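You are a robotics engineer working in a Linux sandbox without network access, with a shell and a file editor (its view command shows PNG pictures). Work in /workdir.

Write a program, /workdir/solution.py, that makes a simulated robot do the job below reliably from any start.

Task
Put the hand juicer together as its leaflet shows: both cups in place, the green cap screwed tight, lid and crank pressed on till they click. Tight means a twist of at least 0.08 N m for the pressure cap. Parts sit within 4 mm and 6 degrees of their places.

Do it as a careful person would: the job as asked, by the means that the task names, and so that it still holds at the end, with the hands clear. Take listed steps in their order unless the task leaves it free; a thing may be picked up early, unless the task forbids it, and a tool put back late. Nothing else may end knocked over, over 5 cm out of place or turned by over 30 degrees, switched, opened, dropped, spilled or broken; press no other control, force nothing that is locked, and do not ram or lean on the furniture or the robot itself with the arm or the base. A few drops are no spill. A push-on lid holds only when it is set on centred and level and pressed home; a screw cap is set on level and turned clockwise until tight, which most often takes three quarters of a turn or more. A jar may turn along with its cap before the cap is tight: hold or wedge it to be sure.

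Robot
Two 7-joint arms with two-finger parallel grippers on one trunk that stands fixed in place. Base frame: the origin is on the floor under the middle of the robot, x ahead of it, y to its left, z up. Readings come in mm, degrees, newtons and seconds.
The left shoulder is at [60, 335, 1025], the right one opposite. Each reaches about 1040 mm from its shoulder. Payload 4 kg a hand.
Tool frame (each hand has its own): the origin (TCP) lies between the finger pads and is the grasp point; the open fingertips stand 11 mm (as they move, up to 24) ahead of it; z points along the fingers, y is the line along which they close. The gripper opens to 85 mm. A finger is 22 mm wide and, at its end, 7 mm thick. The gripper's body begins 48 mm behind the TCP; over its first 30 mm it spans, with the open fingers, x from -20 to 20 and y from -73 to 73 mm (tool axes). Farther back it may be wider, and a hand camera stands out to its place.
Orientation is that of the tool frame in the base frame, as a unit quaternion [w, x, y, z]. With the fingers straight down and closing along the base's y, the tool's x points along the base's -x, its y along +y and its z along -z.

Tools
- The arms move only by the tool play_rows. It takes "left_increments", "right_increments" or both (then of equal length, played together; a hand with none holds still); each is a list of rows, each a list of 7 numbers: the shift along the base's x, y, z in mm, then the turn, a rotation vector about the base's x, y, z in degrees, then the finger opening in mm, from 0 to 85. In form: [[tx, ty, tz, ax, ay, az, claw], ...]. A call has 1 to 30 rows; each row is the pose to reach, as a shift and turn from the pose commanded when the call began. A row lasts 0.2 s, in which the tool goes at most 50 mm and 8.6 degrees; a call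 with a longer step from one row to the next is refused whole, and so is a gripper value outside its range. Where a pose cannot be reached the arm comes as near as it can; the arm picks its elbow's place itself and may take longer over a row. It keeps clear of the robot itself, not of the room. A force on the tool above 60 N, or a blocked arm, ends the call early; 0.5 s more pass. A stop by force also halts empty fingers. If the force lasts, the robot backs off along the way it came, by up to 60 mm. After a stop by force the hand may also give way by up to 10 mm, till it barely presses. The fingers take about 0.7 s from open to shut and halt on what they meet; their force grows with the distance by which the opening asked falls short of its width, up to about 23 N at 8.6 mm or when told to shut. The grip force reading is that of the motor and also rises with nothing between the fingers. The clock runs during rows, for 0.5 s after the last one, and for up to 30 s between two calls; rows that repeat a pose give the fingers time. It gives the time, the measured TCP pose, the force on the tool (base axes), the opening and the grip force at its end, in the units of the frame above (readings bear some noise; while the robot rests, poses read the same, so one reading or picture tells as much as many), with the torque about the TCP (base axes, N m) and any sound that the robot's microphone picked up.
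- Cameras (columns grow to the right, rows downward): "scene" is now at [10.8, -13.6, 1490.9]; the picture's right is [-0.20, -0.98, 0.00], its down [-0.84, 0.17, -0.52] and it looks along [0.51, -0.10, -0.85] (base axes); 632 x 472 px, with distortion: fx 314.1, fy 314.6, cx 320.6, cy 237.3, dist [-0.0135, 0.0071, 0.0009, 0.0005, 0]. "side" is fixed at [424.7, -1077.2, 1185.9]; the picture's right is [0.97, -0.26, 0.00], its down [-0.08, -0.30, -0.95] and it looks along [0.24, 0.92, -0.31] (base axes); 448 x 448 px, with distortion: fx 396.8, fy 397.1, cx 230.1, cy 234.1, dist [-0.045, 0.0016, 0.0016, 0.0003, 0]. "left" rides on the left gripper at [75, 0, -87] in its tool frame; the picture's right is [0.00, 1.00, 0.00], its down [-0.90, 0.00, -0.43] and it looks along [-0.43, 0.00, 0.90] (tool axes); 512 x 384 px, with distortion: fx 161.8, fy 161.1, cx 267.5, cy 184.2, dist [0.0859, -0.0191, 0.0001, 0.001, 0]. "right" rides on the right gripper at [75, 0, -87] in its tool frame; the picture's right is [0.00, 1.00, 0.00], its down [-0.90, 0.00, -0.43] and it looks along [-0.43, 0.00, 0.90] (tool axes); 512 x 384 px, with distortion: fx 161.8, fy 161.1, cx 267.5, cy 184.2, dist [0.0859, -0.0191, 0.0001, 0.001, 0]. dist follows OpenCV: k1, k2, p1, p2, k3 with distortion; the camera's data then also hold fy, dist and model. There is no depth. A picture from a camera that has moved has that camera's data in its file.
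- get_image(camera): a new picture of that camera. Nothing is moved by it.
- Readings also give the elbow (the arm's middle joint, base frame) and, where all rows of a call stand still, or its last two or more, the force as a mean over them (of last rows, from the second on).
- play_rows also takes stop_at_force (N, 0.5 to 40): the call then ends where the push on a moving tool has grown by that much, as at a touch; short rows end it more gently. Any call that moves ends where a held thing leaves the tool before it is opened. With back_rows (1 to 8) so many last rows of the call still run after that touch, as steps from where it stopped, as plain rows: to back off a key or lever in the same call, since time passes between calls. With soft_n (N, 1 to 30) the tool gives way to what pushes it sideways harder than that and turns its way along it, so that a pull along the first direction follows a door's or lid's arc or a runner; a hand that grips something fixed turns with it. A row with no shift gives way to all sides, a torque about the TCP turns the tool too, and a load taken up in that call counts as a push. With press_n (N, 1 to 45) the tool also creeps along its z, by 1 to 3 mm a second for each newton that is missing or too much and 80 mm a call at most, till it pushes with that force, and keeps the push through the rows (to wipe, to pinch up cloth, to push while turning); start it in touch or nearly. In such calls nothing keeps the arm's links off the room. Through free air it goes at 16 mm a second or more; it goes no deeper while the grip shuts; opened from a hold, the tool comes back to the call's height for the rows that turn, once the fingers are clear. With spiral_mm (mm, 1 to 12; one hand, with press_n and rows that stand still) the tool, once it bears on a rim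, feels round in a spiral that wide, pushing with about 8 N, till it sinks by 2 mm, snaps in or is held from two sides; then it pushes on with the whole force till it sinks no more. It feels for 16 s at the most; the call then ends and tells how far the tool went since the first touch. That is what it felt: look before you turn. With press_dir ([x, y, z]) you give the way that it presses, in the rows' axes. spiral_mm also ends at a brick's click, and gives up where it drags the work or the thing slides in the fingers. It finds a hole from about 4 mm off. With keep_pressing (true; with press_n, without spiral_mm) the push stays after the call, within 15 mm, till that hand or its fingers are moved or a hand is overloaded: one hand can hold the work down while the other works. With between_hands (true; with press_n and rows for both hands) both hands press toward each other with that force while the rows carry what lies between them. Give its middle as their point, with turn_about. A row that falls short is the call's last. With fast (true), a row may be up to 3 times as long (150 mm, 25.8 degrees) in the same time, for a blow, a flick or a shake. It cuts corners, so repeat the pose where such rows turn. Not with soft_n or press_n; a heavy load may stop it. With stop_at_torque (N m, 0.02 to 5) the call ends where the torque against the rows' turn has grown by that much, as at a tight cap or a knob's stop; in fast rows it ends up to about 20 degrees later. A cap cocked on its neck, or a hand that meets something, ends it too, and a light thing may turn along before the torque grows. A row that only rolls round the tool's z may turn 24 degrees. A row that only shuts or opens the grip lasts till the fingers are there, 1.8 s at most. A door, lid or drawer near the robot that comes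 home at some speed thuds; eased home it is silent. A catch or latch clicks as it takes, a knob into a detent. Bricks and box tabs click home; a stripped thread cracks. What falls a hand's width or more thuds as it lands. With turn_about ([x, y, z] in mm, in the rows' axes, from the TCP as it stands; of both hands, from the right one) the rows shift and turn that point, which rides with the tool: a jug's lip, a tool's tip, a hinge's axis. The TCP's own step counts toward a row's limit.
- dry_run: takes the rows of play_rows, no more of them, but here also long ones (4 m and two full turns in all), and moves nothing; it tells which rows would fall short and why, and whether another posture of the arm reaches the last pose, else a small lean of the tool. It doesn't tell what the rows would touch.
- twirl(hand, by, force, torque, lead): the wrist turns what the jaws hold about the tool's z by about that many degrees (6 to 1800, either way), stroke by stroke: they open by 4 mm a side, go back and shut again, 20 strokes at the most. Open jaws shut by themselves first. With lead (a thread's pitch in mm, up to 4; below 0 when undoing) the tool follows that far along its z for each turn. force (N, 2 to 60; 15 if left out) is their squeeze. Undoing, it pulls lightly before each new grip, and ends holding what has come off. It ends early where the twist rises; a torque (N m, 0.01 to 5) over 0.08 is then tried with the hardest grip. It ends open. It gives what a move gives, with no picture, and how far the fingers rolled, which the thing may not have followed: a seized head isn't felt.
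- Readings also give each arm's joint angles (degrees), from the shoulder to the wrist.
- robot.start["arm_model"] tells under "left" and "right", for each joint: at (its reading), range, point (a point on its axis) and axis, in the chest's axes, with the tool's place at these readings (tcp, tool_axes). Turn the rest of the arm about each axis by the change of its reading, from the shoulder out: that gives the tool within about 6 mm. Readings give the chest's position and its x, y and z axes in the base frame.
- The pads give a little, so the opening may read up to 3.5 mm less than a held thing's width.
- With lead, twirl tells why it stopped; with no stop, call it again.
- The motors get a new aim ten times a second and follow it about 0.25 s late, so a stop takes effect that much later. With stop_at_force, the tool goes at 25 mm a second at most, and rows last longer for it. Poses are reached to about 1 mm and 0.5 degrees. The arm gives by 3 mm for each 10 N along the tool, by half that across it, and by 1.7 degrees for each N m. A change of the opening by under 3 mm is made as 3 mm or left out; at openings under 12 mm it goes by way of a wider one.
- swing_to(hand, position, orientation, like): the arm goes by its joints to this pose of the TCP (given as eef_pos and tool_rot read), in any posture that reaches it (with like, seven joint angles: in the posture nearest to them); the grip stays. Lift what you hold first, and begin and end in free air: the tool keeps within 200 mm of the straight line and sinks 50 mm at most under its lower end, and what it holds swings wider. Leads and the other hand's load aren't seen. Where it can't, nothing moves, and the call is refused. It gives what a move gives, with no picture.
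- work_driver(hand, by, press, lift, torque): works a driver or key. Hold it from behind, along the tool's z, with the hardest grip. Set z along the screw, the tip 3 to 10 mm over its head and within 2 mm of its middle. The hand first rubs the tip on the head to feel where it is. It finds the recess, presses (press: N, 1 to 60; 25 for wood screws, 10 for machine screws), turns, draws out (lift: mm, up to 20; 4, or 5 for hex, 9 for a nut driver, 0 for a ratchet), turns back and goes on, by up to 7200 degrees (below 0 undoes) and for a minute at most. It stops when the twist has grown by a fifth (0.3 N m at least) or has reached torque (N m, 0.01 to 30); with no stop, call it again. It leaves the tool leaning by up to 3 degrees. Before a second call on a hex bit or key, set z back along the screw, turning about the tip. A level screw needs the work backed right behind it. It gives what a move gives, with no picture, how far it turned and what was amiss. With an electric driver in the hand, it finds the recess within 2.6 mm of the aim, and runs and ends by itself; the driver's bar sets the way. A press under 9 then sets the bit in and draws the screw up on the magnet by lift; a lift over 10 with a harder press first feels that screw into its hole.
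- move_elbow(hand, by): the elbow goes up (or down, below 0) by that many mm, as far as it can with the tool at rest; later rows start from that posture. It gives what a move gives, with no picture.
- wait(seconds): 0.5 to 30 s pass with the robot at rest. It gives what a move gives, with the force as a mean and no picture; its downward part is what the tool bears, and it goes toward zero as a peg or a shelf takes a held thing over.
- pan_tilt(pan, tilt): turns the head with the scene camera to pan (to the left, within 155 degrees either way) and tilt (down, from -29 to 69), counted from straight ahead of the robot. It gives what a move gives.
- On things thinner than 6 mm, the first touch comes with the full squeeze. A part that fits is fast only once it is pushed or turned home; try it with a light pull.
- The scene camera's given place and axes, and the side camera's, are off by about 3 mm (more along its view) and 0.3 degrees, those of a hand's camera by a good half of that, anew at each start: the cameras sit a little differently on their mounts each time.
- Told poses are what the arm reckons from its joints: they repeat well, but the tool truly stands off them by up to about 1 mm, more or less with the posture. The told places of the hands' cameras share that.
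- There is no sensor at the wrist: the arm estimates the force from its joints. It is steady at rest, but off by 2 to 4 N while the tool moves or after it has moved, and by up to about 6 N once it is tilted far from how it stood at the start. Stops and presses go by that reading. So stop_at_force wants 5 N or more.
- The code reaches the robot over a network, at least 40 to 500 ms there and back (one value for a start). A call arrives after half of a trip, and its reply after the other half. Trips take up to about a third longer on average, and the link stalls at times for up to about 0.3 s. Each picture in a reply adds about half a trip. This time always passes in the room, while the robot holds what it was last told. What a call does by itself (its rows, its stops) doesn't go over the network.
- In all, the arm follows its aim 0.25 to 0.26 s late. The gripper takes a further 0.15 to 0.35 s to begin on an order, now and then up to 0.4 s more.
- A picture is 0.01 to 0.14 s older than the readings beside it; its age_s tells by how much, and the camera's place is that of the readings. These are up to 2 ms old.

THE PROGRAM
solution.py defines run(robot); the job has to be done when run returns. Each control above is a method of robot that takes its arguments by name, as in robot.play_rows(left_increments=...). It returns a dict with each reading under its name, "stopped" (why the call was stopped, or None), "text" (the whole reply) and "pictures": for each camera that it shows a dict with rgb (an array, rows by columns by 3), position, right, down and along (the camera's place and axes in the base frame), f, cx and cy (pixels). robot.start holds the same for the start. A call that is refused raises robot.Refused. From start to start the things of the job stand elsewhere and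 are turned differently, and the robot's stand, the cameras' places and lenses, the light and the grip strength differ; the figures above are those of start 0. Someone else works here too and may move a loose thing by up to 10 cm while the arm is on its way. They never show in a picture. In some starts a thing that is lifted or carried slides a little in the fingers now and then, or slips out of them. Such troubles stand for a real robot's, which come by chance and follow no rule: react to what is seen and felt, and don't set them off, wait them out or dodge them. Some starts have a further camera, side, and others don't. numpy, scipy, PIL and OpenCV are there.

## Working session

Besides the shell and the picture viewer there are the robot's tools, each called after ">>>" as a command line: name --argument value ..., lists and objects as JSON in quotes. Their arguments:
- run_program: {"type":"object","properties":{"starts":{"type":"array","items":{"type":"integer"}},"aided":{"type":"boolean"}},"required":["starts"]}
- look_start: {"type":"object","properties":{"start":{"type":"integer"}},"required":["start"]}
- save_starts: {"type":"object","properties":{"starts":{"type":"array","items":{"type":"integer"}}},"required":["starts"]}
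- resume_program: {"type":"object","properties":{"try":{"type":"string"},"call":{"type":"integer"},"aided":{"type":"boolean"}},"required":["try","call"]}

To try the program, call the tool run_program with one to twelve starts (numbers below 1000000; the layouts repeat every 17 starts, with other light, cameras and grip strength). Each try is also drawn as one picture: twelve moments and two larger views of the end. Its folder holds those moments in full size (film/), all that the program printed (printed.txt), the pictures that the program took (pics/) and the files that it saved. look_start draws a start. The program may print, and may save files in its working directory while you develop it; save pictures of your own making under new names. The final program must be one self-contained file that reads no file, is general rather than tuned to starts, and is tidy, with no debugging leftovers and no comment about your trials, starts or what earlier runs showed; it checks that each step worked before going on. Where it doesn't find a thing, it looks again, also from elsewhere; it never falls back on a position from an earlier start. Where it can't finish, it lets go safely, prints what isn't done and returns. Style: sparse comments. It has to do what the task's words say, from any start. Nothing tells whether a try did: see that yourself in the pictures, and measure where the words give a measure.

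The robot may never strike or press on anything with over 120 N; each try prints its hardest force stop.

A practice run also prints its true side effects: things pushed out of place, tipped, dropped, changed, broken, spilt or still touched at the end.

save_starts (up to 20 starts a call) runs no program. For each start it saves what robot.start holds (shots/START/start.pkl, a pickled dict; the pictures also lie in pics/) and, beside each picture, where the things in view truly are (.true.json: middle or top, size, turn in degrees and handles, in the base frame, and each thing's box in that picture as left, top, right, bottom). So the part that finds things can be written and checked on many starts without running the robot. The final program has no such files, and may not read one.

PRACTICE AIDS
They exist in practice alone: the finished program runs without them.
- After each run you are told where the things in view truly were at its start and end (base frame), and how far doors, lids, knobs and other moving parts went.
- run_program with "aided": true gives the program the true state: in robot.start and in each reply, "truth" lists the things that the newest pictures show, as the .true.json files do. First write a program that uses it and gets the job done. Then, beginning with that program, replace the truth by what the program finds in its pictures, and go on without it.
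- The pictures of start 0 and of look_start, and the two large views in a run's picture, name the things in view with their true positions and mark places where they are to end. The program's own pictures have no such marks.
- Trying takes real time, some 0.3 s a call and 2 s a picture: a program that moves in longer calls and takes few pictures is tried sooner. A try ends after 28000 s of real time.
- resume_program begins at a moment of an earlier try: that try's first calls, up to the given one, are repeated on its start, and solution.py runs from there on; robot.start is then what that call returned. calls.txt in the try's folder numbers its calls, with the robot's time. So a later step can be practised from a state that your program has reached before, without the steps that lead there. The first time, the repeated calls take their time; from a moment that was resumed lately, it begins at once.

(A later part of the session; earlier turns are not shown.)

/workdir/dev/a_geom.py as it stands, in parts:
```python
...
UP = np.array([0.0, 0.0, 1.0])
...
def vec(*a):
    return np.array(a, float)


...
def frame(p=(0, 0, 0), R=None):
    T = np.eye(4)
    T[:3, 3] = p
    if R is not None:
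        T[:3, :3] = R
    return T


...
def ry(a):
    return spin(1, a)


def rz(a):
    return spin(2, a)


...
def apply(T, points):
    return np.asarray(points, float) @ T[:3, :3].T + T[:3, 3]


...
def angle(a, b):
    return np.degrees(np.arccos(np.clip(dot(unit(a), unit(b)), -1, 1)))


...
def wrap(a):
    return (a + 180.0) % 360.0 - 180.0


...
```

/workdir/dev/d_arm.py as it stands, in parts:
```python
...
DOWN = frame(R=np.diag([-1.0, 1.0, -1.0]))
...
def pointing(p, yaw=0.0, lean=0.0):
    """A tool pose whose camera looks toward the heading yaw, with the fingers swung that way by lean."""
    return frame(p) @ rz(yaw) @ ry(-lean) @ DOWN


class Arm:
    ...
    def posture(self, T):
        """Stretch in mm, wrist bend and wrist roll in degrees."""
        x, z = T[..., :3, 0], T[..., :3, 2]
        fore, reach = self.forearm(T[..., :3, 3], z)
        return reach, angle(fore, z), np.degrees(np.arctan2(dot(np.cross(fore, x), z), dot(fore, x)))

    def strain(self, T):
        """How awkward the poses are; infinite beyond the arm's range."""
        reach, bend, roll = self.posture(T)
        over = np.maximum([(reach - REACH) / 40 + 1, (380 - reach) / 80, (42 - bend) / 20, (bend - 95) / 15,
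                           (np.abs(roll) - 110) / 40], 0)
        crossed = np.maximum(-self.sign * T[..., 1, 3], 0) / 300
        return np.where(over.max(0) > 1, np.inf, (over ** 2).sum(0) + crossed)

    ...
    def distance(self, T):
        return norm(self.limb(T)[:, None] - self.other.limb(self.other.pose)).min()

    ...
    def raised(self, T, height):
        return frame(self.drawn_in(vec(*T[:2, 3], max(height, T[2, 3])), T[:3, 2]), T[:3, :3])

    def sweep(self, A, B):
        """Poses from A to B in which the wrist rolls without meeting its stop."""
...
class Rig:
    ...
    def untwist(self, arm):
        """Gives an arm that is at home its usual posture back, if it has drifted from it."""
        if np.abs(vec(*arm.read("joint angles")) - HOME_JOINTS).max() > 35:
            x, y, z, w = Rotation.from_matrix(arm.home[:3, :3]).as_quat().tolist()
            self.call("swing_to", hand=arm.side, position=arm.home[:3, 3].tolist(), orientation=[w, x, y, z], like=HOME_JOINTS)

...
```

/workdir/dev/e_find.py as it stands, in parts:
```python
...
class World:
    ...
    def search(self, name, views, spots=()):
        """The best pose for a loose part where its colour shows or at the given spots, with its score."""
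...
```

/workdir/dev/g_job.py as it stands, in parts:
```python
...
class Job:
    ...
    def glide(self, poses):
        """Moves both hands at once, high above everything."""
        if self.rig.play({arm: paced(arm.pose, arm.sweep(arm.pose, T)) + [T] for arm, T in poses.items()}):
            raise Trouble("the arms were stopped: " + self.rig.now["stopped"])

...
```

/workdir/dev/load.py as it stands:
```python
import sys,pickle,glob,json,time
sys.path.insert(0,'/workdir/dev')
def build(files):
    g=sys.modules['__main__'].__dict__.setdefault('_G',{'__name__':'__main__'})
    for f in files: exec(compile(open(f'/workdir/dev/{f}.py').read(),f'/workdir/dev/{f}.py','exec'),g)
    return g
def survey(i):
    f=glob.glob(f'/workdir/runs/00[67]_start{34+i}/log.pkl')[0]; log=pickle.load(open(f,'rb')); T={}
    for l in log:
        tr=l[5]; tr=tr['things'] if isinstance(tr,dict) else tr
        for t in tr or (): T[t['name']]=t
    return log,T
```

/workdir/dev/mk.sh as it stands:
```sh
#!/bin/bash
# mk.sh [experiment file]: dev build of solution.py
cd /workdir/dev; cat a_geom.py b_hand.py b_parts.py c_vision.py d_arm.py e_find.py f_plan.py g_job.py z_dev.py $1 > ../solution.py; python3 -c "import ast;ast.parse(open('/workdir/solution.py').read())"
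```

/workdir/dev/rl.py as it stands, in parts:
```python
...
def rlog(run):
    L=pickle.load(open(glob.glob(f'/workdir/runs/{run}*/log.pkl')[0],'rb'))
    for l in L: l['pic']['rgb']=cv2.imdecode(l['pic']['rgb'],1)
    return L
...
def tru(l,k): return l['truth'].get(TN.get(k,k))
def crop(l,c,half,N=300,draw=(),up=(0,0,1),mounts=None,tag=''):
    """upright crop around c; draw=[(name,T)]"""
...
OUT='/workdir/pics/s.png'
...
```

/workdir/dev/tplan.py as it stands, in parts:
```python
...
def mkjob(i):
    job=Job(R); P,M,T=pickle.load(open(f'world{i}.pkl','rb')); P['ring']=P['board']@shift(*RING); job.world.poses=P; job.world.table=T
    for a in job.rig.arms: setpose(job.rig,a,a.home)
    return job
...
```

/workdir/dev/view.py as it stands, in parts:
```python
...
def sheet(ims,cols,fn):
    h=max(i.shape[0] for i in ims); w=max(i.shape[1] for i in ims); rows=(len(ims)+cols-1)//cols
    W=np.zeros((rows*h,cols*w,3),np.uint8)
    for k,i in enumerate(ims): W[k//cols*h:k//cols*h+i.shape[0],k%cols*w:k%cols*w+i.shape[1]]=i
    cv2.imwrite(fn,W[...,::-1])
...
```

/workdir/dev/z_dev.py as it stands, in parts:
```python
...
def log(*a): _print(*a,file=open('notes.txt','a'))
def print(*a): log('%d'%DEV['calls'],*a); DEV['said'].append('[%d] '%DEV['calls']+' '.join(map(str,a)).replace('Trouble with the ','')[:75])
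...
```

```bash
cd /workdir; grep -n "cap" runs/029_start88/notes.txt | head -40; echo; grep -n "cap" runs/029_start99/notes.txt | grep -v stroke | head -30
```

```text
10:23 35s surveyed cap: score=0.48 err[-0.4 -0.2 -0.6] tilt 91:90
63:146 306s located cap: score=0.41 by=1.28 err[-0.3 0.6 0.4] tilt 91:90
64:146 306s plan cap: arm=left kind=[1 -45 0] cost=3.06 final=False opening=51 goal=[473.6 236.1 752.0] err[-0.3 0.6 0.4] tilt 91:90
65:149 313s pregrasp cap: score=0.35 err[-0.3 0.6 0.4] tilt 91:90
66:152 320s gripped cap: width=29.60 expected=29 err[-0.3 0.4 0.4] tilt 91:90
67:154 322s in hand cap: support=[0.34 114.3] moved=[-2.4 0.14 5.0 -0.03 0.50 0.03] err[1.1 -0.9 -3.8] tilt 92:90
69:157 332s in hand cap: support=[0.57 105.9] moved=[-0.55 0.18 -0.75 0.20 -7.9 -0.18] err[-1.8 -3.9 -0.2] tilt 8:177
70:159 336s set down cap: left=1.24 err[-1.5 -4.0 -0.2] tilt 0:174
71:166 347s located cap: score=0.59 by=4.21 err[-0.5 -1.0 1.3] tilt 10:180
72:166 347s plan cap: arm=left kind=[0 0 0] cost=0.00 final=True opening=51 goal=[493.3 90.4 860.7] err[-0.5 -1.0 1.3] tilt 10:180
73:169 352s pregrasp cap: score=0.26 err[-0.5 -1.0 1.3] tilt 10:180
74:169 352s pregrasp again cap: score=0.53 by=4.96 err[-0.5 -1.0 1.3] tilt 10:180
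75:172 358s gripped cap: width=30.00 expected=29 err[-1.5 0.2 1.3] tilt 10:179
76:174 360s in hand cap: support=[0.34 121.1] moved=[-0.16 0.15 -0.07 0.31 -11.0 0.03] err[-0.8 0.1 1.3] tilt 5:179
77:178 368s in hand cap: support=[0.42 140.7] moved=[-1.1 -0.51 1.2 0.34 9.1 0.04] err[-0.2 0.1 0.2] tilt 9:174
79:180 374s lowered cap: left=0.76 force=[-0.90 2.3 2.7] err[-0.2 0.5 -0.5] tilt 0:172
81:185 381s NOT SEATED cap: share=0.12 off=[0.28 -0.05 0.00] tilt=0.42 yaw=0.00 err[37.8 -1000.7 854.8] tilt 0:90
82:190 389s located cap: score=0.02 by=0.00 err[37.8 -1006.7 854.8] tilt 0:90
83:198 404s wide cap: score=0.01 at=[332.7 -10.1 752.0] err[37.8 -1006.7 854.8] tilt 0:90
84:202 418s located cap: score=0.02 by=0.00 err[37.8 -1006.7 854.8] tilt 0:90
87:227 458s wide cap: score=0.02 at=[584.7 576.1 740.0] err[37.8 -1006.7 854.8] tilt 0:90
88:231 473s located cap: score=0.00 by=0.00 err[37.8 -1006.7 854.8] tilt 0:90
91:256 514s wide cap: score=0.01 at=[535.9 23.3 849.8] err[37.8 -1006.7 854.8] tilt 0:90
92:260 531s located cap: score=0.00 by=0.00 err[37.8 -1006.7 854.8] tilt 0:90
93:260 Trouble with the cap: it is not to be found.
94:264 536s located cap: score=0.02 by=0.00 err[37.8 -1006.7 854.8] tilt 0:90
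95:272 550s wide cap: score=0.01 at=[422.5 24.3 848.4] err[37.8 -1006.7 854.8] tilt 0:90
96:276 568s located cap: score=0.02 by=0.00 err[37.8 -1006.7 854.8] tilt 0:90
99:301 609s wide cap: score=0.02 at=[592.5 571.5 752.2] err[37.8 -1006.7 854.8] tilt 0:90
101:306 626s located cap: score=0.00 by=0.00 err[37.8 -1006.7 854.8] tilt 0:90
105:332 670s wide cap: score=0.01 at=[479.8 92.0 758.0] err[37.8 -1006.7 854.8] tilt 0:90
106:336 686s located cap: score=0.00 by=0.00 err[37.8 -1006.7 854.8] tilt 0:90
107:336 Trouble with the cap: it is not to be found.
108:340 693s located cap: score=0.00 by=0.00 err[37.8 -1006.7 854.8] tilt 0:90
109:348 708s wide cap: score=0.01 at=[520.6 25.0 847.9] err[37.8 -1006.7 854.8] tilt 0:90
110:352 722s located cap: score=0.01 by=0.00 err[37.8 -1006.7 854.8] tilt 0:90
115:379 770s wide cap: score=0.01 at=[474.2 113.9 772.9] err[37.8 -1006.7 854.8] tilt 0:90
116:383 786s located cap: score=0.03 by=0.00 err[37.8 -1006.7 854.8] tilt 0:90
119:408 827s wide cap: score=0.01 at=[433.8 35.1 844.0] err[37.8 -1006.7 854.8] tilt 0:90
120:412 843s located cap: score=0.00 by=0.00 err[37.8 -1006.7 854.8] tilt 0:90

10:23 34s surveyed cap: score=0.44 err[-0.6 -0.3 0.3] tilt 89:90
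50:124 272s located cap: score=0.49 by=0.74 err[-0.1 -0.2 -0.3] tilt 90:90
51:124 272s plan cap: arm=left kind=[1 110 0] cost=8.67 final=False opening=51 goal=[469.8 248.5 766.1] err[-0.1 -0.2 -0.3] tilt 90:90
53:128 281s pregrasp cap: score=0.39 err[-0.1 -0.2 -0.3] tilt 90:90
54:131 288s gripped cap: width=29.60 expected=29 err[-0.1 -0.2 -0.3] tilt 90:90
55:133 290s in hand cap: support=[0.51 99.9] moved=[0.05 0.22 -0.26 0.10 -1.6 -0.26] err[-0.4 -0.3 0.0] tilt 91:91
56:135 297s in hand cap: support=[0.60 101.5] moved=[-1.6 -0.27 0.23 0.14 0.19 -0.36] err[0.0 1.3 -0.8] tilt 90:89
57:137 301s set down cap: left=0.29 err[0.2 0.7 -1.1] tilt 90:89
58:144 315s located cap: score=0.65 by=3.08 err[-0.1 1.1 1.0] tilt 90:90
59:144 315s plan cap: arm=left kind=[0 35 0] cost=1.97 final=False opening=51 goal=[465.3 240.7 752.0] err[-0.1 1.1 1.0] tilt 90:90
60:147 324s pregrasp cap: score=0.34 err[-0.1 1.1 1.0] tilt 90:90
61:150 331s gripped cap: width=29.60 expected=29 err[-0.1 1.1 0.9] tilt 90:90
62:152 332s in hand cap: support=[0.47 80.7] moved=[2.9 0.55 -1.9 0.10 0.59 0.07] err[-2.5 -2.4 -0.5] tilt 90:90
63:154 338s in hand cap: support=[0.45 117.8] moved=[-0.96 -0.45 -1.0 -0.02 -10.7 -0.02] err[0.1 1.3 3.2] tilt 11:1
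64:156 343s set down cap: left=1.15 err[-0.1 2.6 3.1] tilt 0:10
66:164 361s located cap: score=0.63 by=4.73 err[0.6 1.4 1.0] tilt 1:0
67:164 361s plan cap: arm=left kind=[0 0 0] cost=0.04 final=True opening=51 goal=[613.1 123.6 861.0] err[0.6 1.4 1.0] tilt 1:0
69:168 371s pregrasp cap: score=0.62 err[0.6 1.4 1.0] tilt 1:0
70:171 378s gripped cap: width=29.60 expected=29 err[0.6 0.3 0.9] tilt 1:0
71:173 380s in hand cap: support=[0.61 119.1] moved=[-0.55 0.28 1.9 -0.06 1.6 0.00] err[1.3 0.9 -0.6] tilt 1:0
72:178 393s in hand cap: support=[0.54 156.3] moved=[0.16 0.10 0.01 -0.30 0.47 0.01] err[0.3 1.4 -1.4] tilt 1:1
74:180 399s lowered cap: left=0.94 force=[-0.50 -1.1 1.3] err[-0.1 1.3 -1.1] tilt 0:2
75:186 413s seated cap: share=0.54 off=[-0.08 0.92 -0.85] tilt=0.51 yaw=-0.00 err[0.7 1.3 -0.0] tilt 0:0
```

```bash
cd /workdir/dev; cat > t.py <<'E'
from rl import *
ims=[]
for run,calls in (('029_start88',range(135,180)),('029_start99',range(115,175))):
    L=rlog(run)
    for l in L:
        if l['call'] in calls and l['camera']!='scene':
            t=tru(l,'cap'); 
            if t['call']==l['call']: ims.append(crop(l,t['centre'],28,200,tag=str(t['tilt'])))
sheet(ims,7,OUT); print(len(ims))
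E
python3 t.py
```

```text
29
```

View /workdir/pics/s.png

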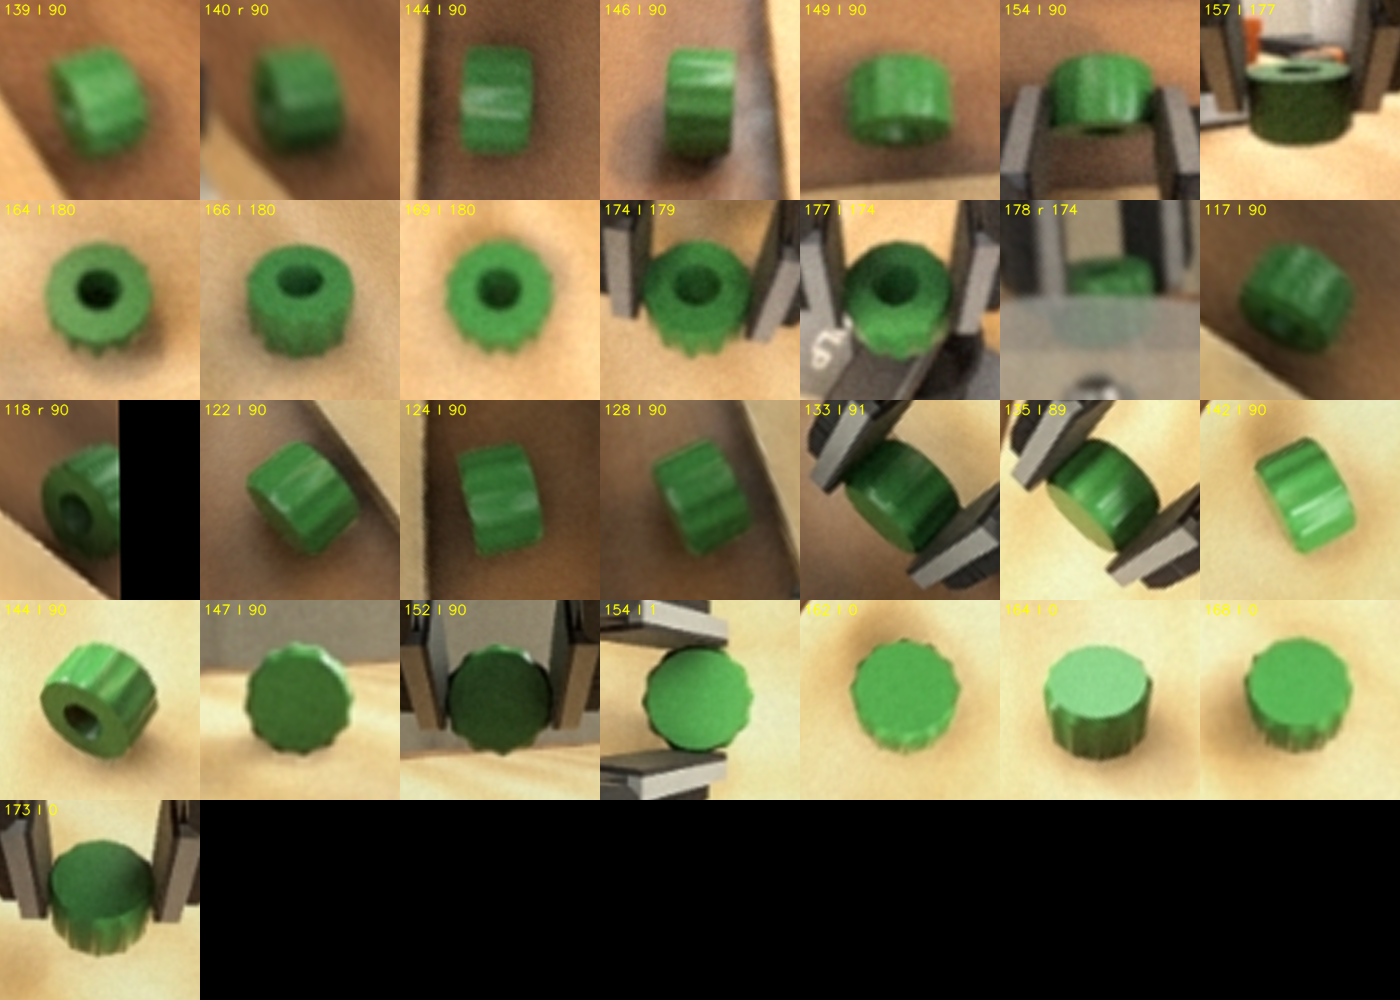

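```bash
cd /workdir/dev; cat > x7.py <<'E'
def experiment(robot):
    job=Job(robot); rig=job.rig
    job.glide({a:pointing((480,470*a.sign,1100),180) for a in rig.arms}); job.glide({a:a.home for a in rig.arms})
    for a in rig.arms: rig.untwist(a)
    rng=np.random.default_rng(int(abs(rig.arms[0].shoulder.sum())*1000)); out=[]; t0=_time.time()
    while len(out)<1000 and _time.time()-t0<480:
        arm=rig.arms[len(out)%2]
        p=vec(rng.uniform(330,850),rng.uniform(-450,450),rng.uniform(765,1060))
        T=frame(p)@rz(rng.uniform(0,360))@ry(rng.uniform(0,73))@DOWN@rz(rng.uniform(0,360))
        if not arm.strain(T)<3 or arm.distance(T)<170: continue
        top=max(T[2,3]+30,1000); a,b=arm.pose,arm.raised(T,top)
        poses=arm.sweep(a,b)+[arm.raised(T,z) for z in np.arange(T[2,3]+30,top,30)][::-1]+[T]
        rows=rig.rows(arm,arm.pose,poses[::-(len(poses)//30+1)][::-1])
        try: r=robot.dry_run(**{arm.side+'_increments':rows}); txt=r['text']; keys={k:v for k,v in r.items() if k not in('text','pictures','truth')}
        except robot.Refused as e: txt='REFUSED %s'%e; keys={}
        out.append((arm.side,T,txt,keys,len(rows),poses))
    pickle.dump((out,[a.shoulder for a in rig.arms]),open('dry.pkl','wb'))
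E
./mk.sh x7.py
```

```text
(no output)
```

>>> run_program --starts '[0,9]' --aided true

```text
start 0: the program ran to its end; ended at 89 s after 1003 calls; force stops 0; side effects: none; picture: runs/030_start0/film.png
truly, at the start (base frame, mm): juicer stand middle [650.0, -94.0, 804.0], turned -91.0 degrees; juice cup middle [547.0, -334.0, 784.0], turned -165.0 degrees; juicer bowl middle [745.0, 275.0, 792.0], turned -17.0 degrees; seal ring middle [512.0, -7.0, 756.0], turned -4.0 degrees; auger middle [486.0, -423.0, 823.0], turned -156.0 degrees; strainer middle [825.0, -375.0, 781.0], turned 2.0 degrees; pulp cup middle [487.0, 117.0, 784.0], turned -12.0 degrees; pusher middle [477.0, -260.0, 773.0], turned 78.0 degrees; juicer lid middle [649.0, -479.0, 779.0], turned -80.0 degrees; crank middle [483.0, -103.0, 764.0], turned 121.0 degrees; pressure cap middle [796.0, 55.0, 761.0], turned 175.0 degrees; juicer board middle [630.0, -94.0, 748.0], turned -91.0 degrees
truly, at the end (base frame, mm): juicer stand middle [650.0, -94.0, 804.0], turned -91.0 degrees; juice cup middle [547.0, -334.0, 784.0], turned -165.0 degrees; juicer bowl middle [745.0, 275.0, 792.0], turned -17.0 degrees; seal ring middle [512.0, -7.0, 756.0], turned -4.0 degrees; auger middle [486.0, -423.0, 823.0], turned -156.0 degrees; strainer middle [825.0, -375.0, 781.0], turned 2.0 degrees; pulp cup middle [487.0, 117.0, 784.0], turned -12.0 degrees; pusher middle [477.0, -260.0, 773.0], turned 78.0 degrees; juicer lid middle [649.0, -479.0, 779.0], turned -80.0 degrees; crank middle [483.0, -103.0, 764.0], turned 121.0 degrees; pressure cap middle [796.0, 55.0, 761.0], turned 175.0 degrees
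done 0;

start 9: the program ran to its end; ended at 388 s after 977 calls; force stops 0; side effects: none; picture: runs/030_start9/film.png
truly, at the start (base frame, mm): juicer stand middle [588.0, -52.0, 804.0], turned -90.0 degrees; juice cup middle [485.0, -260.0, 784.0], turned 165.0 degrees; juicer bowl middle [590.0, 324.0, 792.0], turned -89.0 degrees; seal ring middle [447.0, 94.0, 756.0], turned -26.0 degrees; auger middle [504.0, -386.0, 823.0], turned 139.0 degrees; strainer middle [664.0, -272.0, 788.0], turned -90.0 degrees; pulp cup middle [428.0, 230.0, 784.0], turned 58.0 degrees; pusher middle [747.0, -182.0, 761.0], turned 111.0 degrees; juicer lid middle [662.0, -416.0, 779.0], turned 143.0 degrees; crank middle [448.0, -46.0, 773.0], turned 0.0 degrees; pressure cap middle [479.0, 315.0, 761.0], turned 62.0 degrees; juicer board middle [568.0, -52.0, 748.0], turned -90.0 degrees
truly, at the end (base frame, mm): juicer stand middle [588.0, -52.0, 804.0], turned -90.0 degrees; juice cup middle [485.0, -260.0, 784.0], turned 165.0 degrees; juicer bowl middle [590.0, 324.0, 792.0], turned -89.0 degrees; seal ring middle [447.0, 94.0, 756.0], turned -26.0 degrees; auger middle [504.0, -386.0, 823.0], turned 139.0 degrees; strainer middle [664.0, -272.0, 788.0], turned -90.0 degrees; pulp cup middle [428.0, 230.0, 784.0], turned 58.0 degrees; pusher middle [747.0, -182.0, 761.0], turned 111.0 degrees; juicer lid middle [662.0, -416.0, 779.0], turned 143.0 degrees; crank middle [448.0, -46.0, 773.0], turned 0.0 degrees; pressure cap middle [479.0, 315.0, 761.0], turned 62.0 degrees; kitchen cloth middle [637.0, -761.0, 763.0], its own corners [[606.0, -857.0, 746.0], [679.0, -829.0, 741.0], [649.0, -681.0, 741.0], [530.0, -732.0, 741.0]], 24%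 lying open
done 0;
```

```bash
cd /workdir/dev; cat > t.py <<'E'
from tplan import *
import re,collections
job=mkjob(0); arms={a.side:a for a in job.rig.arms}
D=[]
for s in (0,9):
    o,sh=pickle.load(open(f'/workdir/runs/030_start{s}/dry.pkl','rb')); print(sh); D+=o
print(len(D), D[0][3].keys())
c=collections.Counter(re.sub(r'[-\d.]+','#',d[2])[:260] for d in D)
for k,n in c.most_common(14): print(n,repr(k))
E
python3 t.py
```

```text
[array([  60.3,  335.5, 1024.8]), array([  56.3, -333.8, 1024.8])]
[array([  60.3,  335.3, 1024.9]), array([  57.7, -335. , 1024.9])]
1973 dict_keys(['stopped', 'every row is in reach'])
1893 'every row is in reach'
13 'left hand would fall short: row # (row #: joint # at its end (# is at the shoulder); short by # mm and # degrees; another posture of the arm reaches the last pose)'
6 'left hand would fall short: row #, # (row #: joint # at its end (# is at the shoulder); short by # mm and # degrees; another posture of the arm reaches the last pose)'
4 'left hand would fall short: row #, #, # (row #: joint # at its end (# is at the shoulder); short by # mm and # degrees; another posture of the arm reaches the last pose)'
4 'left hand would fall short: row #, #, #, #, # (row #: joint # at its end (# is at the shoulder); short by # mm and # degrees; another posture of the arm reaches the last pose)'
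4 'left hand would fall short: row #, #, #, # (row #: joint # at its end (# is at the shoulder); short by # mm and # degrees; another posture of the arm reaches the last pose)'
3 "left hand would fall short: row #, #, #, #, #, #, # (row #: the arm would meet the robot's body; short by # mm and # degrees; another posture of the arm reaches the last pose)"
3 "left hand would fall short: row #, #, # (row #: the arm would meet the robot's body; short by # mm and # degrees; another posture of the arm reaches the last pose)"
3 'right hand would fall short: row # (row #: joint # at its end (# is at the shoulder); short by # mm and # degrees; another posture of the arm reaches the last pose)'
3 "right hand would fall short: row #, #, #, #, #, #, #, # (row #: the arm would meet the robot's body; short by # mm and # degrees; another posture of the arm reaches the last pose)"
2 'left hand would fall short: row #, #, #, #, #, # (row #: joint #, # at its end (# is at the shoulder); short by # mm and # degrees; another posture of the arm reaches the last pose)'
2 'right hand would fall short: row #, #, #, # (row #: joint # at its end (# is at the shoulder); short by # mm and # degrees; another posture of the arm reaches the last pose)'
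2 'right hand would fall short: row #, #, #, #, # (row #: joint # at its end (# is at the shoulder); short by # mm and # degrees; another posture of the arm reaches the last pose)'
2 'right hand would fall short: row # (row #: the arm would meet the other arm; short by # mm and # degrees; no clear posture reaches the last pose from here; it does with the tool turned by [#, #, #] degrees about the base axes)'
```

```bash
cd /workdir/dev; cat > t.py <<'E'
from tplan import *
import re,collections
np.set_printoptions(precision=0,suppress=True,linewidth=200)
job=mkjob(0); arms={a.side:a for a in job.rig.arms}
D=[]
for s in (0,9):
    o,sh=pickle.load(open(f'/workdir/runs/030_start{s}/dry.pkl','rb')); D+=o
rows=[]
for side,T,txt,k,n,poses in D:
    if 'short' in txt:
        a=arms[side]; w=apply(T,(0,0,-309.5)); m=re.search(r'row ([\d, ]+) \(row (\d+): (.*?);.*?short by (\S+) mm and (\S+) deg',txt)
        r=[int(x) for x in m[1].split(',')]
        rows.append((m[3].replace(' at its end (1 is at the shoulder)','')[-16:],side[0],'%d-%d/%d'%(r[0],r[-1],n),m[4],m[5],w*[1,a.sign,1],np.array(a.posture(T)),'maxbend %.0f'%a.posture(np.array(poses))[1].max(),'tilt%.0f'%angle(T[:3,2],-UP)))
for r in sorted(rows,key=lambda r:r[0]): print(*r)
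E
python3 t.py
```

```text
et the other arm l 16-19/19 14.0 3.0 [ 111. -336. 1059.] [ 674.   87. -109.] maxbend 96 tilt51
et the other arm r 17-19/19 25.0 7.0 [ 153. -372. 1078.] [714.  83.  52.] maxbend 89 tilt52
et the other arm r 15-15/15 39.0 0.0 [ 115. -310. 1095.] [650. 103. 135.] maxbend 105 tilt65
et the other arm r 19-19/19 36.0 5.0 [ 107. -334. 1141.] [680.  72.  42.] maxbend 73 tilt72
et the other arm r 18-19/19 43.0 0.0 [  91. -259.  994.] [595.  74.  35.] maxbend 74 tilt71
et the other arm l 17-17/20 4.0 0.0 [ 167. -349.  893.] [705.  88.  39.] maxbend 94 tilt69
et the other arm r 15-16/16 56.0 0.0 [ 113. -280.  996.] [617.  95. -50.] maxbend 105 tilt59
joint 4 l 12-16/16 39.0 264.0 [ 593.  -57. 1102.] [666.  49. 131.] maxbend 74 tilt39
joint 4 l 19-19/19 28.0 255.0 [ 353. -197. 1207.] [634.  28. 119.] maxbend 75 tilt46
joint 4 l 20-20/22 18.0 247.0 [ 572.  246. 1108.] [526.  27.  56.] maxbend 73 tilt63
joint 4 r 26-27/27 19.0 244.0 [ 405.  -96. 1300.] [ 618.   61. -111.] maxbend 74 tilt31
joint 4 l 24-24/27 19.0 257.0 [ 542.  146. 1108.] [ 525.   36. -145.] maxbend 75 tilt72
joint 4 l 17-17/18 19.0 242.0 [ 494.  174. 1180.] [488.  44.  78.] maxbend 73 tilt64
joint 4 l 14-14/18 30.0 208.0 [ 328. -160. 1033.] [564.  52.  29.] maxbend 73 tilt72
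joint 4 l 18-20/20 21.0 279.0 [ 629.  405. 1126.] [ 582.   34. -137.] maxbend 74 tilt63
joint 4 l 11-17/17 38.0 261.0 [ 538. -125.  931.] [670.  59.  96.] maxbend 73 tilt65
joint 4 l 12-12/16 40.0 282.0 [641. 208. 880.] [ 612.   56. -146.] maxbend 75 tilt68
joint 4 l 20-20/29 19.0 241.0 [ 567.   32. 1058.] [592.  36. 110.] maxbend 73 tilt47
joint 4 l 20-20/22 20.0 276.0 [ 491. -214. 1086.] [701.  37. 146.] maxbend 75 tilt48
joint 4, 6 l 12-18/18 34.0 237.0 [ 393. -273.  959.] [696.  73.  98.] maxbend 75 tilt72
joint 6 l 9-11/16 16.0 6.0 [627. 343. 934.] [574. 106. -43.] maxbend 120 tilt72
joint 6 l 14-14/19 8.0 2.0 [ 666.  103. 1128.] [657. 103. -84.] maxbend 120 tilt35
joint 6 l 12-13/16 9.0 2.0 [ 635.  108. 1121.] [625. 109.  26.] maxbend 120 tilt46
joint 6 r 11-13/20 5.0 7.0 [682. 474. 979.] [643. 100. 132.] maxbend 124 tilt49
joint 6 l 15-18/24 10.0 4.0 [ 700.  114. 1027.] [677.  99. 119.] maxbend 125 tilt39
joint 6 l 7-8/15 16.0 7.0 [684. 308. 982.] [626.  98.  43.] maxbend 123 tilt48
joint 6 r 14-14/21 15.0 11.0 [717. 540. 957.] [696. 108. 147.] maxbend 124 tilt58
joint 6 l 7-8/14 12.0 12.0 [ 677.  510. 1011.] [641. 102. -68.] maxbend 123 tilt48
joint 6 r 7-10/15 11.0 5.0 [670. 491. 943.] [638. 107.   3.] maxbend 125 tilt61
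joint 6 r 12-13/18 8.0 6.0 [ 723.  301. 1103.] [ 672.  101. -139.] maxbend 124 tilt30
joint 6 l 11-15/20 21.0 13.0 [662.  99. 960.] [650. 109. 138.] maxbend 130 tilt55
joint 6 l 8-10/13 5.0 3.0 [ 593.  558. 1020.] [577. 108.  18.] maxbend 121 tilt64
joint 6 l 10-13/18 12.0 8.0 [700. 358. 997.] [ 641.  104. -118.] maxbend 123 tilt52
joint 6 r 16-16/20 7.0 1.0 [ 537.  -79. 1098.] [637. 109.  55.] maxbend 124 tilt46
joint 6 l 14-14/20 9.0 2.0 [ 718.  182. 1111.] [681.  95. -82.] maxbend 122 tilt24
joint 6 l 13-13/21 8.0 4.0 [627. 100. 978.] [615.  95. 111.] maxbend 120 tilt47
joint 6 l 12-15/20 9.0 7.0 [ 742.  343. 1056.] [ 683.  103. -146.] maxbend 130 tilt34
joint 6 r 12-12/15 4.0 2.0 [ 738.  363. 1208.] [ 707.  108. -145.] maxbend 121 tilt25
joint 6, 7 l 19-24/28 3.0 12.0 [ 480. -141. 1055.] [636.  91. 141.] maxbend 117 tilt33
joint 6, 7 l 27-29/29 4.0 34.0 [ 411. -197. 1335.] [709. 100. 123.] maxbend 107 tilt1
joint 6, 7 r 20-25/25 3.0 3.0 [ 549. -117. 1258.] [ 708.   96. -149.] maxbend 105 tilt10
joint 6, 7 r 22-22/22 10.0 1.0 [ 455. -124. 1243.] [ 645.   92. -120.] maxbend 96 tilt27
joint 6, 7 l 20-25/27 2.0 15.0 [ 607.  -28. 1128.] [664.  81. 147.] maxbend 107 tilt14
joint 6, 7 r 13-17/18 3.0 15.0 [ 432. -189. 1089.] [ 647.   67. -150.] maxbend 95 tilt18
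joint 7 l 14-15/15 3.0 20.0 [ 348. -215. 1233.] [655.  74. 107.] maxbend 80 tilt26
joint 7 l 15-15/19 17.0 2.0 [ 353. -263. 1086.] [669.  67. 146.] maxbend 97 tilt12
joint 7 l 18-20/20 41.0 4.0 [ 357. -239. 1087.] [649.  39.  98.] maxbend 74 tilt51
joint 7 l 16-21/21 8.0 1.0 [ 315. -315. 1005.] [699.  59. 109.] maxbend 74 tilt56
joint 7 r 14-17/17 3.0 18.0 [ 303. -265. 1141.] [658.  75. -93.] maxbend 83 tilt41
joint 7 r 13-17/17 1.0 10.0 [ 324. -266. 1148.] [ 668.   70. -102.] maxbend 76 tilt44
joint 7 l 15-16/16 25.0 0.0 [ 429. -145.  985.] [607.  64.  92.] maxbend 73 tilt54
joint 7 l 14-15/16 1.0 8.0 [ 484.   -7. 1148.] [558.  44. 146.] maxbend 75 tilt28
joint 7 l 12-15/15 4.0 9.0 [ 463. -151. 1257.] [673.  72. 146.] maxbend 80 tilt12
joint 7 r 14-19/20 1.0 6.0 [ 365. -262. 1144.] [ 681.   40. -140.] maxbend 74 tilt37
joint 7 l 12-12/20 2.0 33.0 [ 300.  117. 1152.] [349.  43. 127.] maxbend 73 tilt12
joint 7 r 13-17/18 2.0 24.0 [ 285.  136. 1215.] [ 358.   42. -132.] maxbend 73 tilt23
joint 7 l 12-16/16 2.0 9.0 [ 584. -139. 1127.] [714.  75. 148.] maxbend 93 tilt10
the robot's body l 11-17/17 2.0 12.0 [ 250. -127. 1097.] [506.  37.  99.] maxbend 74 tilt26
the robot's body r 16-16/19 11.0 2.0 [ 213. -146. 1020.] [505.  40. -81.] maxbend 73 tilt52
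the robot's body r 13-17/17 7.0 49.0 [ 150. -281. 1049.] [623.  85. -66.] maxbend 87 tilt67
the robot's body l 14-16/16 48.0 0.0 [112. -61. 938.] [409.  82.  97.] maxbend 82 tilt69
the robot's body r 15-18/18 22.0 0.0 [  72. -121.  895.] [ 473.   83. -134.] maxbend 83 tilt68
the robot's body l 12-18/18 2.0 16.0 [ 177. -268. 1244.] [653.  65. 130.] maxbend 74 tilt39
the robot's body l 11-18/18 15.0 6.0 [ 214. -167.  944.] [532.  70. 134.] maxbend 73 tilt66
the robot's body r 10-17/17 1.0 12.0 [ 160. -267. 1044.] [ 610.   85. -122.] maxbend 87 tilt70
the robot's body r 25-27/27 18.0 0.0 [  98.    6. 1032.] [331.  76. -56.] maxbend 76 tilt61
the robot's body l 20-20/27 21.0 6.0 [ 275.   32. 1120.] [384.  30.  91.] maxbend 74 tilt15
the robot's body r 20-28/28 2.0 36.0 [ 133. -248. 1153.] [601.  93. -99.] maxbend 95 tilt54
the robot's body l 10-16/16 4.0 25.0 [ 260. -257. 1066.] [627.  79. 122.] maxbend 95 tilt38
the robot's body r 13-19/19 31.0 11.0 [ 217. -188.  946.] [ 552.   61. -145.] maxbend 73 tilt60
the robot's body l 16-19/19 9.0 0.0 [ 226.   79. 1084.] [311.  59. 105.] maxbend 72 tilt38
the robot's body l 13-23/23 2.0 13.0 [ 162. -326.  869.] [687.  65.  64.] maxbend 73 tilt71
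the robot's body l 14-15/15 0.0 6.0 [ 106.   76. 1196.] [314.  91.  57.] maxbend 93 tilt62
the robot's body r 21-25/25 3.0 45.0 [ 355. -213. 1117.] [ 630.   99. -102.] maxbend 110 tilt43
the robot's body l 24-26/26 11.0 0.0 [ 125.   -4. 1033.] [345.  78. 143.] maxbend 78 tilt63
the robot's body l 14-21/21 7.0 48.0 [ 173. -372. 1003.] [717.  75.  84.] maxbend 90 tilt43
the robot's body r 10-16/16 1.0 5.0 [  77. -180. 1112.] [522.  77. -83.] maxbend 77 tilt62
the robot's body r 21-28/28 1.0 19.0 [ 228. -185. 1324.] [ 623.   84. -133.] maxbend 89 tilt24
the robot's body l 20-25/25 2.0 32.0 [ 282. -223. 1247.] [641.  95. 122.] maxbend 99 tilt29
the robot's body r 19-26/26 3.0 50.0 [ 182. -175. 1057.] [525.  87. -79.] maxbend 101 tilt49
```

```bash
cd /workdir; for s in 85 86 89 91 93 98 99; do echo "== $s"; grep -E "seated (bowl|lid|crank)|SEATED (bowl|lid|crank)|centred|pressed|snap" runs/029_start$s/notes.txt | cut -c1-170; done; cat > dev/t.py <<'E'
from rl import *
for s in (85,86,89,91,93,98,99):
    L=pickle.load(open(f'/workdir/runs/029_start{s}/log.pkl','rb')); last=None; out=''
    for l in L:
        y=[tru(l,k) for k in('stand','bowl','lid','crank')]
        if None in y or y[2]['centre'][2]<900 or y[2]['centre'][2]>932: continue
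        r=tuple(round(wrap(t['yaw']-y[0]['yaw'])) if t['centre'][2]>860 and t['centre'][2]<998 else None for t in y[1:])
        if r!=last: out+=' %d:%s'%(l['call'],r); last=r
    print(s,out)
E
cd dev; python3 t.py
```

```text
== 85
107 236s seated bowl: share=0.57 off=[-0.24 -0.03 0.21] tilt=0.27 yaw=0.39 err[-0.4 -0.3 0.3] tilt 0:0 yaw -0.0
212 451s centred? bowl: off=[-0.80 -0.44 0.08] yaw=-1.34 share=0.56 err[0.4 -1.3 0.4] tilt 0:0 yaw 0.2
365 786s seated lid: share=0.61 off=[0.61 0.55 -0.58] tilt=0.51 yaw=-2.58 err[0.1 0.3 0.5] tilt 0:0 yaw -0.1
   [370] heard: snap
370 798s pressed lid: left=2.77 force=[0.00 0.80 21.0] at=[0.89 0.19 -2.9] lean=0.00 err[0.1 0.3 1.5] tilt 0:0 yaw 0.9
442 948s seated crank: share=0.59 off=[-0.79 1.4 1.9] tilt=4.64 yaw=1.33 err[1.2 0.2 1.5] tilt 0:5 yaw -0.2
   [447] heard: snap
447 958s pressed crank: left=4.12 force=[-0.10 1.0 21.1] at=[1.0 0.28 -1.1] lean=8.00 err[0.2 0.2 1.5] tilt 0:0 yaw -0.2
453 967s centred? bowl: off=[-1.7 -0.10 0.12] yaw=-1.07 share=0.55 err[-0.1 -1.2 0.5] tilt 0:0 yaw 0.5
== 86
106 240s seated bowl: share=0.54 off=[-0.55 -0.58 0.05] tilt=0.53 yaw=0.97 err[-0.2 1.6 0.0] tilt 0:0 yaw -0.6
217 463s centred? bowl: off=[-0.82 -0.90 -0.09] yaw=-0.93 share=0.54 err[0.2 -0.1 -0.1] tilt 0:0 yaw 0.5
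365 773s seated lid: share=0.66 off=[0.41 -0.70 -0.47] tilt=0.05 yaw=-0.77 err[0.2 0.9 -0.0] tilt 0:0 yaw -0.2
   [372] heard: snap
449 963s seated crank: share=0.31 off=[-0.18 -1.6 1.7] tilt=0.77 yaw=1.58 err[0.2 0.4 2.0] tilt 0:6 yaw 0.1
   [458] heard: snap
458 989s pressed crank: left=3.93 force=[1.4 -1.1 21.1] at=[0.81 0.50 -1.5] lean=8.00 err[-0.8 -0.6 1.0] tilt 0:0 yaw 1.1
464 998s centred? bowl: off=[0.60 -0.71 -0.18] yaw=0.49 share=0.55 err[0.3 -0.4 -0.1] tilt 0:0 yaw -0.0
== 89
99 195s seated bowl: share=0.55 off=[0.29 0.40 0.51] tilt=0.13 yaw=0.06 err[-0.6 -1.5 0.1] tilt 0:0 yaw -0.2
218 396s centred? bowl: off=[-1.8 -0.85 0.01] yaw=-1.90 share=0.47 err[-0.6 -0.3 0.1] tilt 0:0 yaw -0.2
229 412s centred? bowl: off=[0.49 -0.48 0.00] yaw=-0.27 share=0.46 err[-0.3 -0.3 0.2] tilt 0:0 yaw 0.4
458 852s seated lid: share=0.63 off=[-0.19 0.15 0.06] tilt=0.13 yaw=0.27 err[0.7 0.1 0.3] tilt 0:0 yaw -0.8
   [463] heard: snap
463 863s pressed lid: left=2.76 force=[-4.1 -1.2 24.0] at=[-0.14 -1.4 -3.3] lean=0.00 err[-0.3 0.1 1.3] tilt 0:0 yaw -0.8
563 1047s seated crank: share=0.66 off=[0.93 3.3 1.1] tilt=4.96 yaw=-0.59 err[0.9 -0.0 1.3] tilt 0:5 yaw 0.3
   [568] heard: snap
568 1058s pressed crank: left=4.58 force=[-1.1 -0.60 20.8] at=[0.97 -0.73 -1.1] lean=0.00 err[-0.1 -0.0 1.3] tilt 0:0 yaw 0.3
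574 1065s centred? bowl: off=[1.5 -0.41 -0.14] yaw=0.24 share=0.60 err[-0.4 -0.7 0.0] tilt 0:0 yaw -0.1
== 91
103 227s seated bowl: share=0.56 off=[0.07 0.56 0.99] tilt=0.32 yaw=0.03 err[-1.5 0.4 -0.1] tilt 0:0 yaw -0.6
228 456s centred? bowl: off=[-0.71 -0.57 0.33] yaw=-0.92 share=0.53 err[-1.1 -0.2 0.3] tilt 0:0 yaw 0.5
343 704s seated lid: share=0.51 off=[0.88 0.27 -0.96] tilt=0.69 yaw=0.14 err[-0.3 -0.5 0.2] tilt 0:0 yaw -1.2
   [350] heard: snap
350 723s pressed lid: left=2.58 force=[-2.2 1.9 19.6] at=[0.07 -1.5 -3.3] lean=0.00 err[-0.3 -0.5 1.2] tilt 0:0 yaw -1.2
423 905s seated crank: share=0.56 off=[-0.06 0.43 -0.13] tilt=2.23 yaw=0.05 err[-0.3 0.0 1.2] tilt 0:4 yaw 0.7
   [428] heard: snap
428 917s pressed crank: left=4.32 force=[-1.2 2.9 21.9] at=[0.72 -1.1 -1.2] lean=0.00 err[-1.3 1.0 1.2] tilt 0:0 yaw 0.7
435 930s centred? bowl: off=[-1.4 0.24 0.06] yaw=-0.86 share=0.49 err[-1.5 -0.6 0.0] tilt 0:0 yaw -0.5
== 93
139 280s seated bowl: share=0.50 off=[-0.29 0.17 0.29] tilt=0.54 yaw=0.39 err[-0.4 0.2 -0.2] tilt 0:0 yaw -0.1
237 457s centred? bowl: off=[-1.9 -0.47 0.22] yaw=-2.31 share=0.44 err[-0.2 -0.4 0.0] tilt 0:0 yaw 0.2
248 473s centred? bowl: off=[1.2 0.20 0.39] yaw=0.38 share=0.45 err[-0.1 -0.1 0.2] tilt 0:0 yaw -0.1
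357 669s seated lid: share=0.57 off=[0.29 0.58 -0.85] tilt=0.38 yaw=-3.71 err[0.6 -0.0 0.1] tilt 0:0 yaw -0.5
   [365] heard: snap
365 689s pressed lid: left=3.35 force=[-3.9 1.6 21.5] at=[0.43 -0.24 -2.1] lean=0.00 err[0.6 -0.0 1.1] tilt 0:0 yaw -0.5
439 820s seated crank: share=0.51 off=[-0.96 1.7 1.3] tilt=4.16 yaw=3.11 err[0.9 0.1 2.1] tilt 0:6 yaw -0.7
   [447] heard: snap
447 840s pressed crank: left=4.77 force=[0.10 -1.9 21.4] at=[0.58 -0.26 -0.46] lean=0.00 err[0.9 0.1 1.1] tilt 0:0 yaw -0.7
454 851s centred? bowl: off=[1.1 0.75 0.07] yaw=1.07 share=0.58 err[-0.0 -0.2 -0.1] tilt 0:0 yaw -0.4
== 98
103 215s seated bowl: share=0.52 off=[0.39 -0.54 0.69] tilt=0.63 yaw=0.15 err[-0.1 0.2 0.4] tilt 0:0 yaw 0.3
200 414s centred? bowl: off=[-0.74 -0.64 0.10] yaw=-0.98 share=0.56 err[1.2 -0.2 0.6] tilt 0:0 yaw 0.2
309 635s seated lid: share=0.61 off=[-1.7 0.20 -0.09] tilt=0.68 yaw=1.23 err[0.8 -1.2 0.5] tilt 0:0 yaw 0.3
   [314] heard: snap
314 647s pressed lid: left=3.29 force=[-2.5 -5.5 22.3] at=[1.1 -0.62 -2.1] lean=8.00 err[-0.2 -1.2 1.5] tilt 0:0 yaw -0.7
393 809s seated crank: share=0.66 off=[0.21 -0.40 2.0] tilt=3.18 yaw=-2.27 err[-0.1 -0.4 1.5] tilt 0:5 yaw 0.8
   [398] heard: snap
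398 818s pressed crank: left=5.26 force=[-1.7 -2.7 21.6] at=[0.74 0.77 -0.14] lean=16.00 err[-1.1 -0.4 1.5] tilt 0:1 yaw 0.8
404 825s centred? bowl: off=[-0.16 0.22 0.01] yaw=-0.57 share=0.60 err[1.5 0.1 0.5] tilt 0:0 yaw 0.6
== 99
119 264s seated bowl: share=0.54 off=[-0.24 0.36 0.37] tilt=0.39 yaw=-0.21 err[0.3 1.0 0.0] tilt 0:0 yaw 0.1
261 572s centred? bowl: off=[-1.4 0.05 0.15] yaw=0.71 share=0.44 err[0.1 0.4 0.2] tilt 0:0 yaw 3.0
362 792s seated lid: share=0.69 off=[0.17 0.07 -0.25] tilt=0.25 yaw=-0.40 err[1.0 1.6 0.5] tilt 0:0 yaw 0.1
   [370] heard: snap
447 993s seated crank: share=0.58 off=[1.0 0.18 1.2] tilt=3.92 yaw=-0.46 err[1.0 -0.3 1.5] tilt 0:4 yaw 0.1
   [455] heard: snap
455 1015s pressed crank: left=4.07 force=[-1.4 -0.40 21.4] at=[0.62 -0.48 -1.2] lean=8.00 err[0.0 0.7 1.5] tilt 0:0 yaw 0.1
461 1025s centred? bowl: off=[-0.37 -0.94 0.33] yaw=-1.02 share=0.51 err[-0.8 -0.3 0.4] tilt 0:0 yaw 0.3
85  363:(-2, -4, None) 374:(-2, -5, None) 440:(-2, -5, 0)
86  363:(1, -1, None) 446:(1, -1, 1)
89  456:(0, 1, None) 559:(0, 1, -1)
91  341:(0, 1, None) 396:(0, 0, None) 419:(0, 1, -1)
93  355:(1, -3, None) 437:(1, -3, 4)
98  307:(-1, 0, None) 320:(-1, 1, None) 391:(-1, 1, -4)
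99  360:(-1, 0, None) 374:(-1, 1, None) 396:(-1, 0, None) 445:(-1, 0, 0)
```

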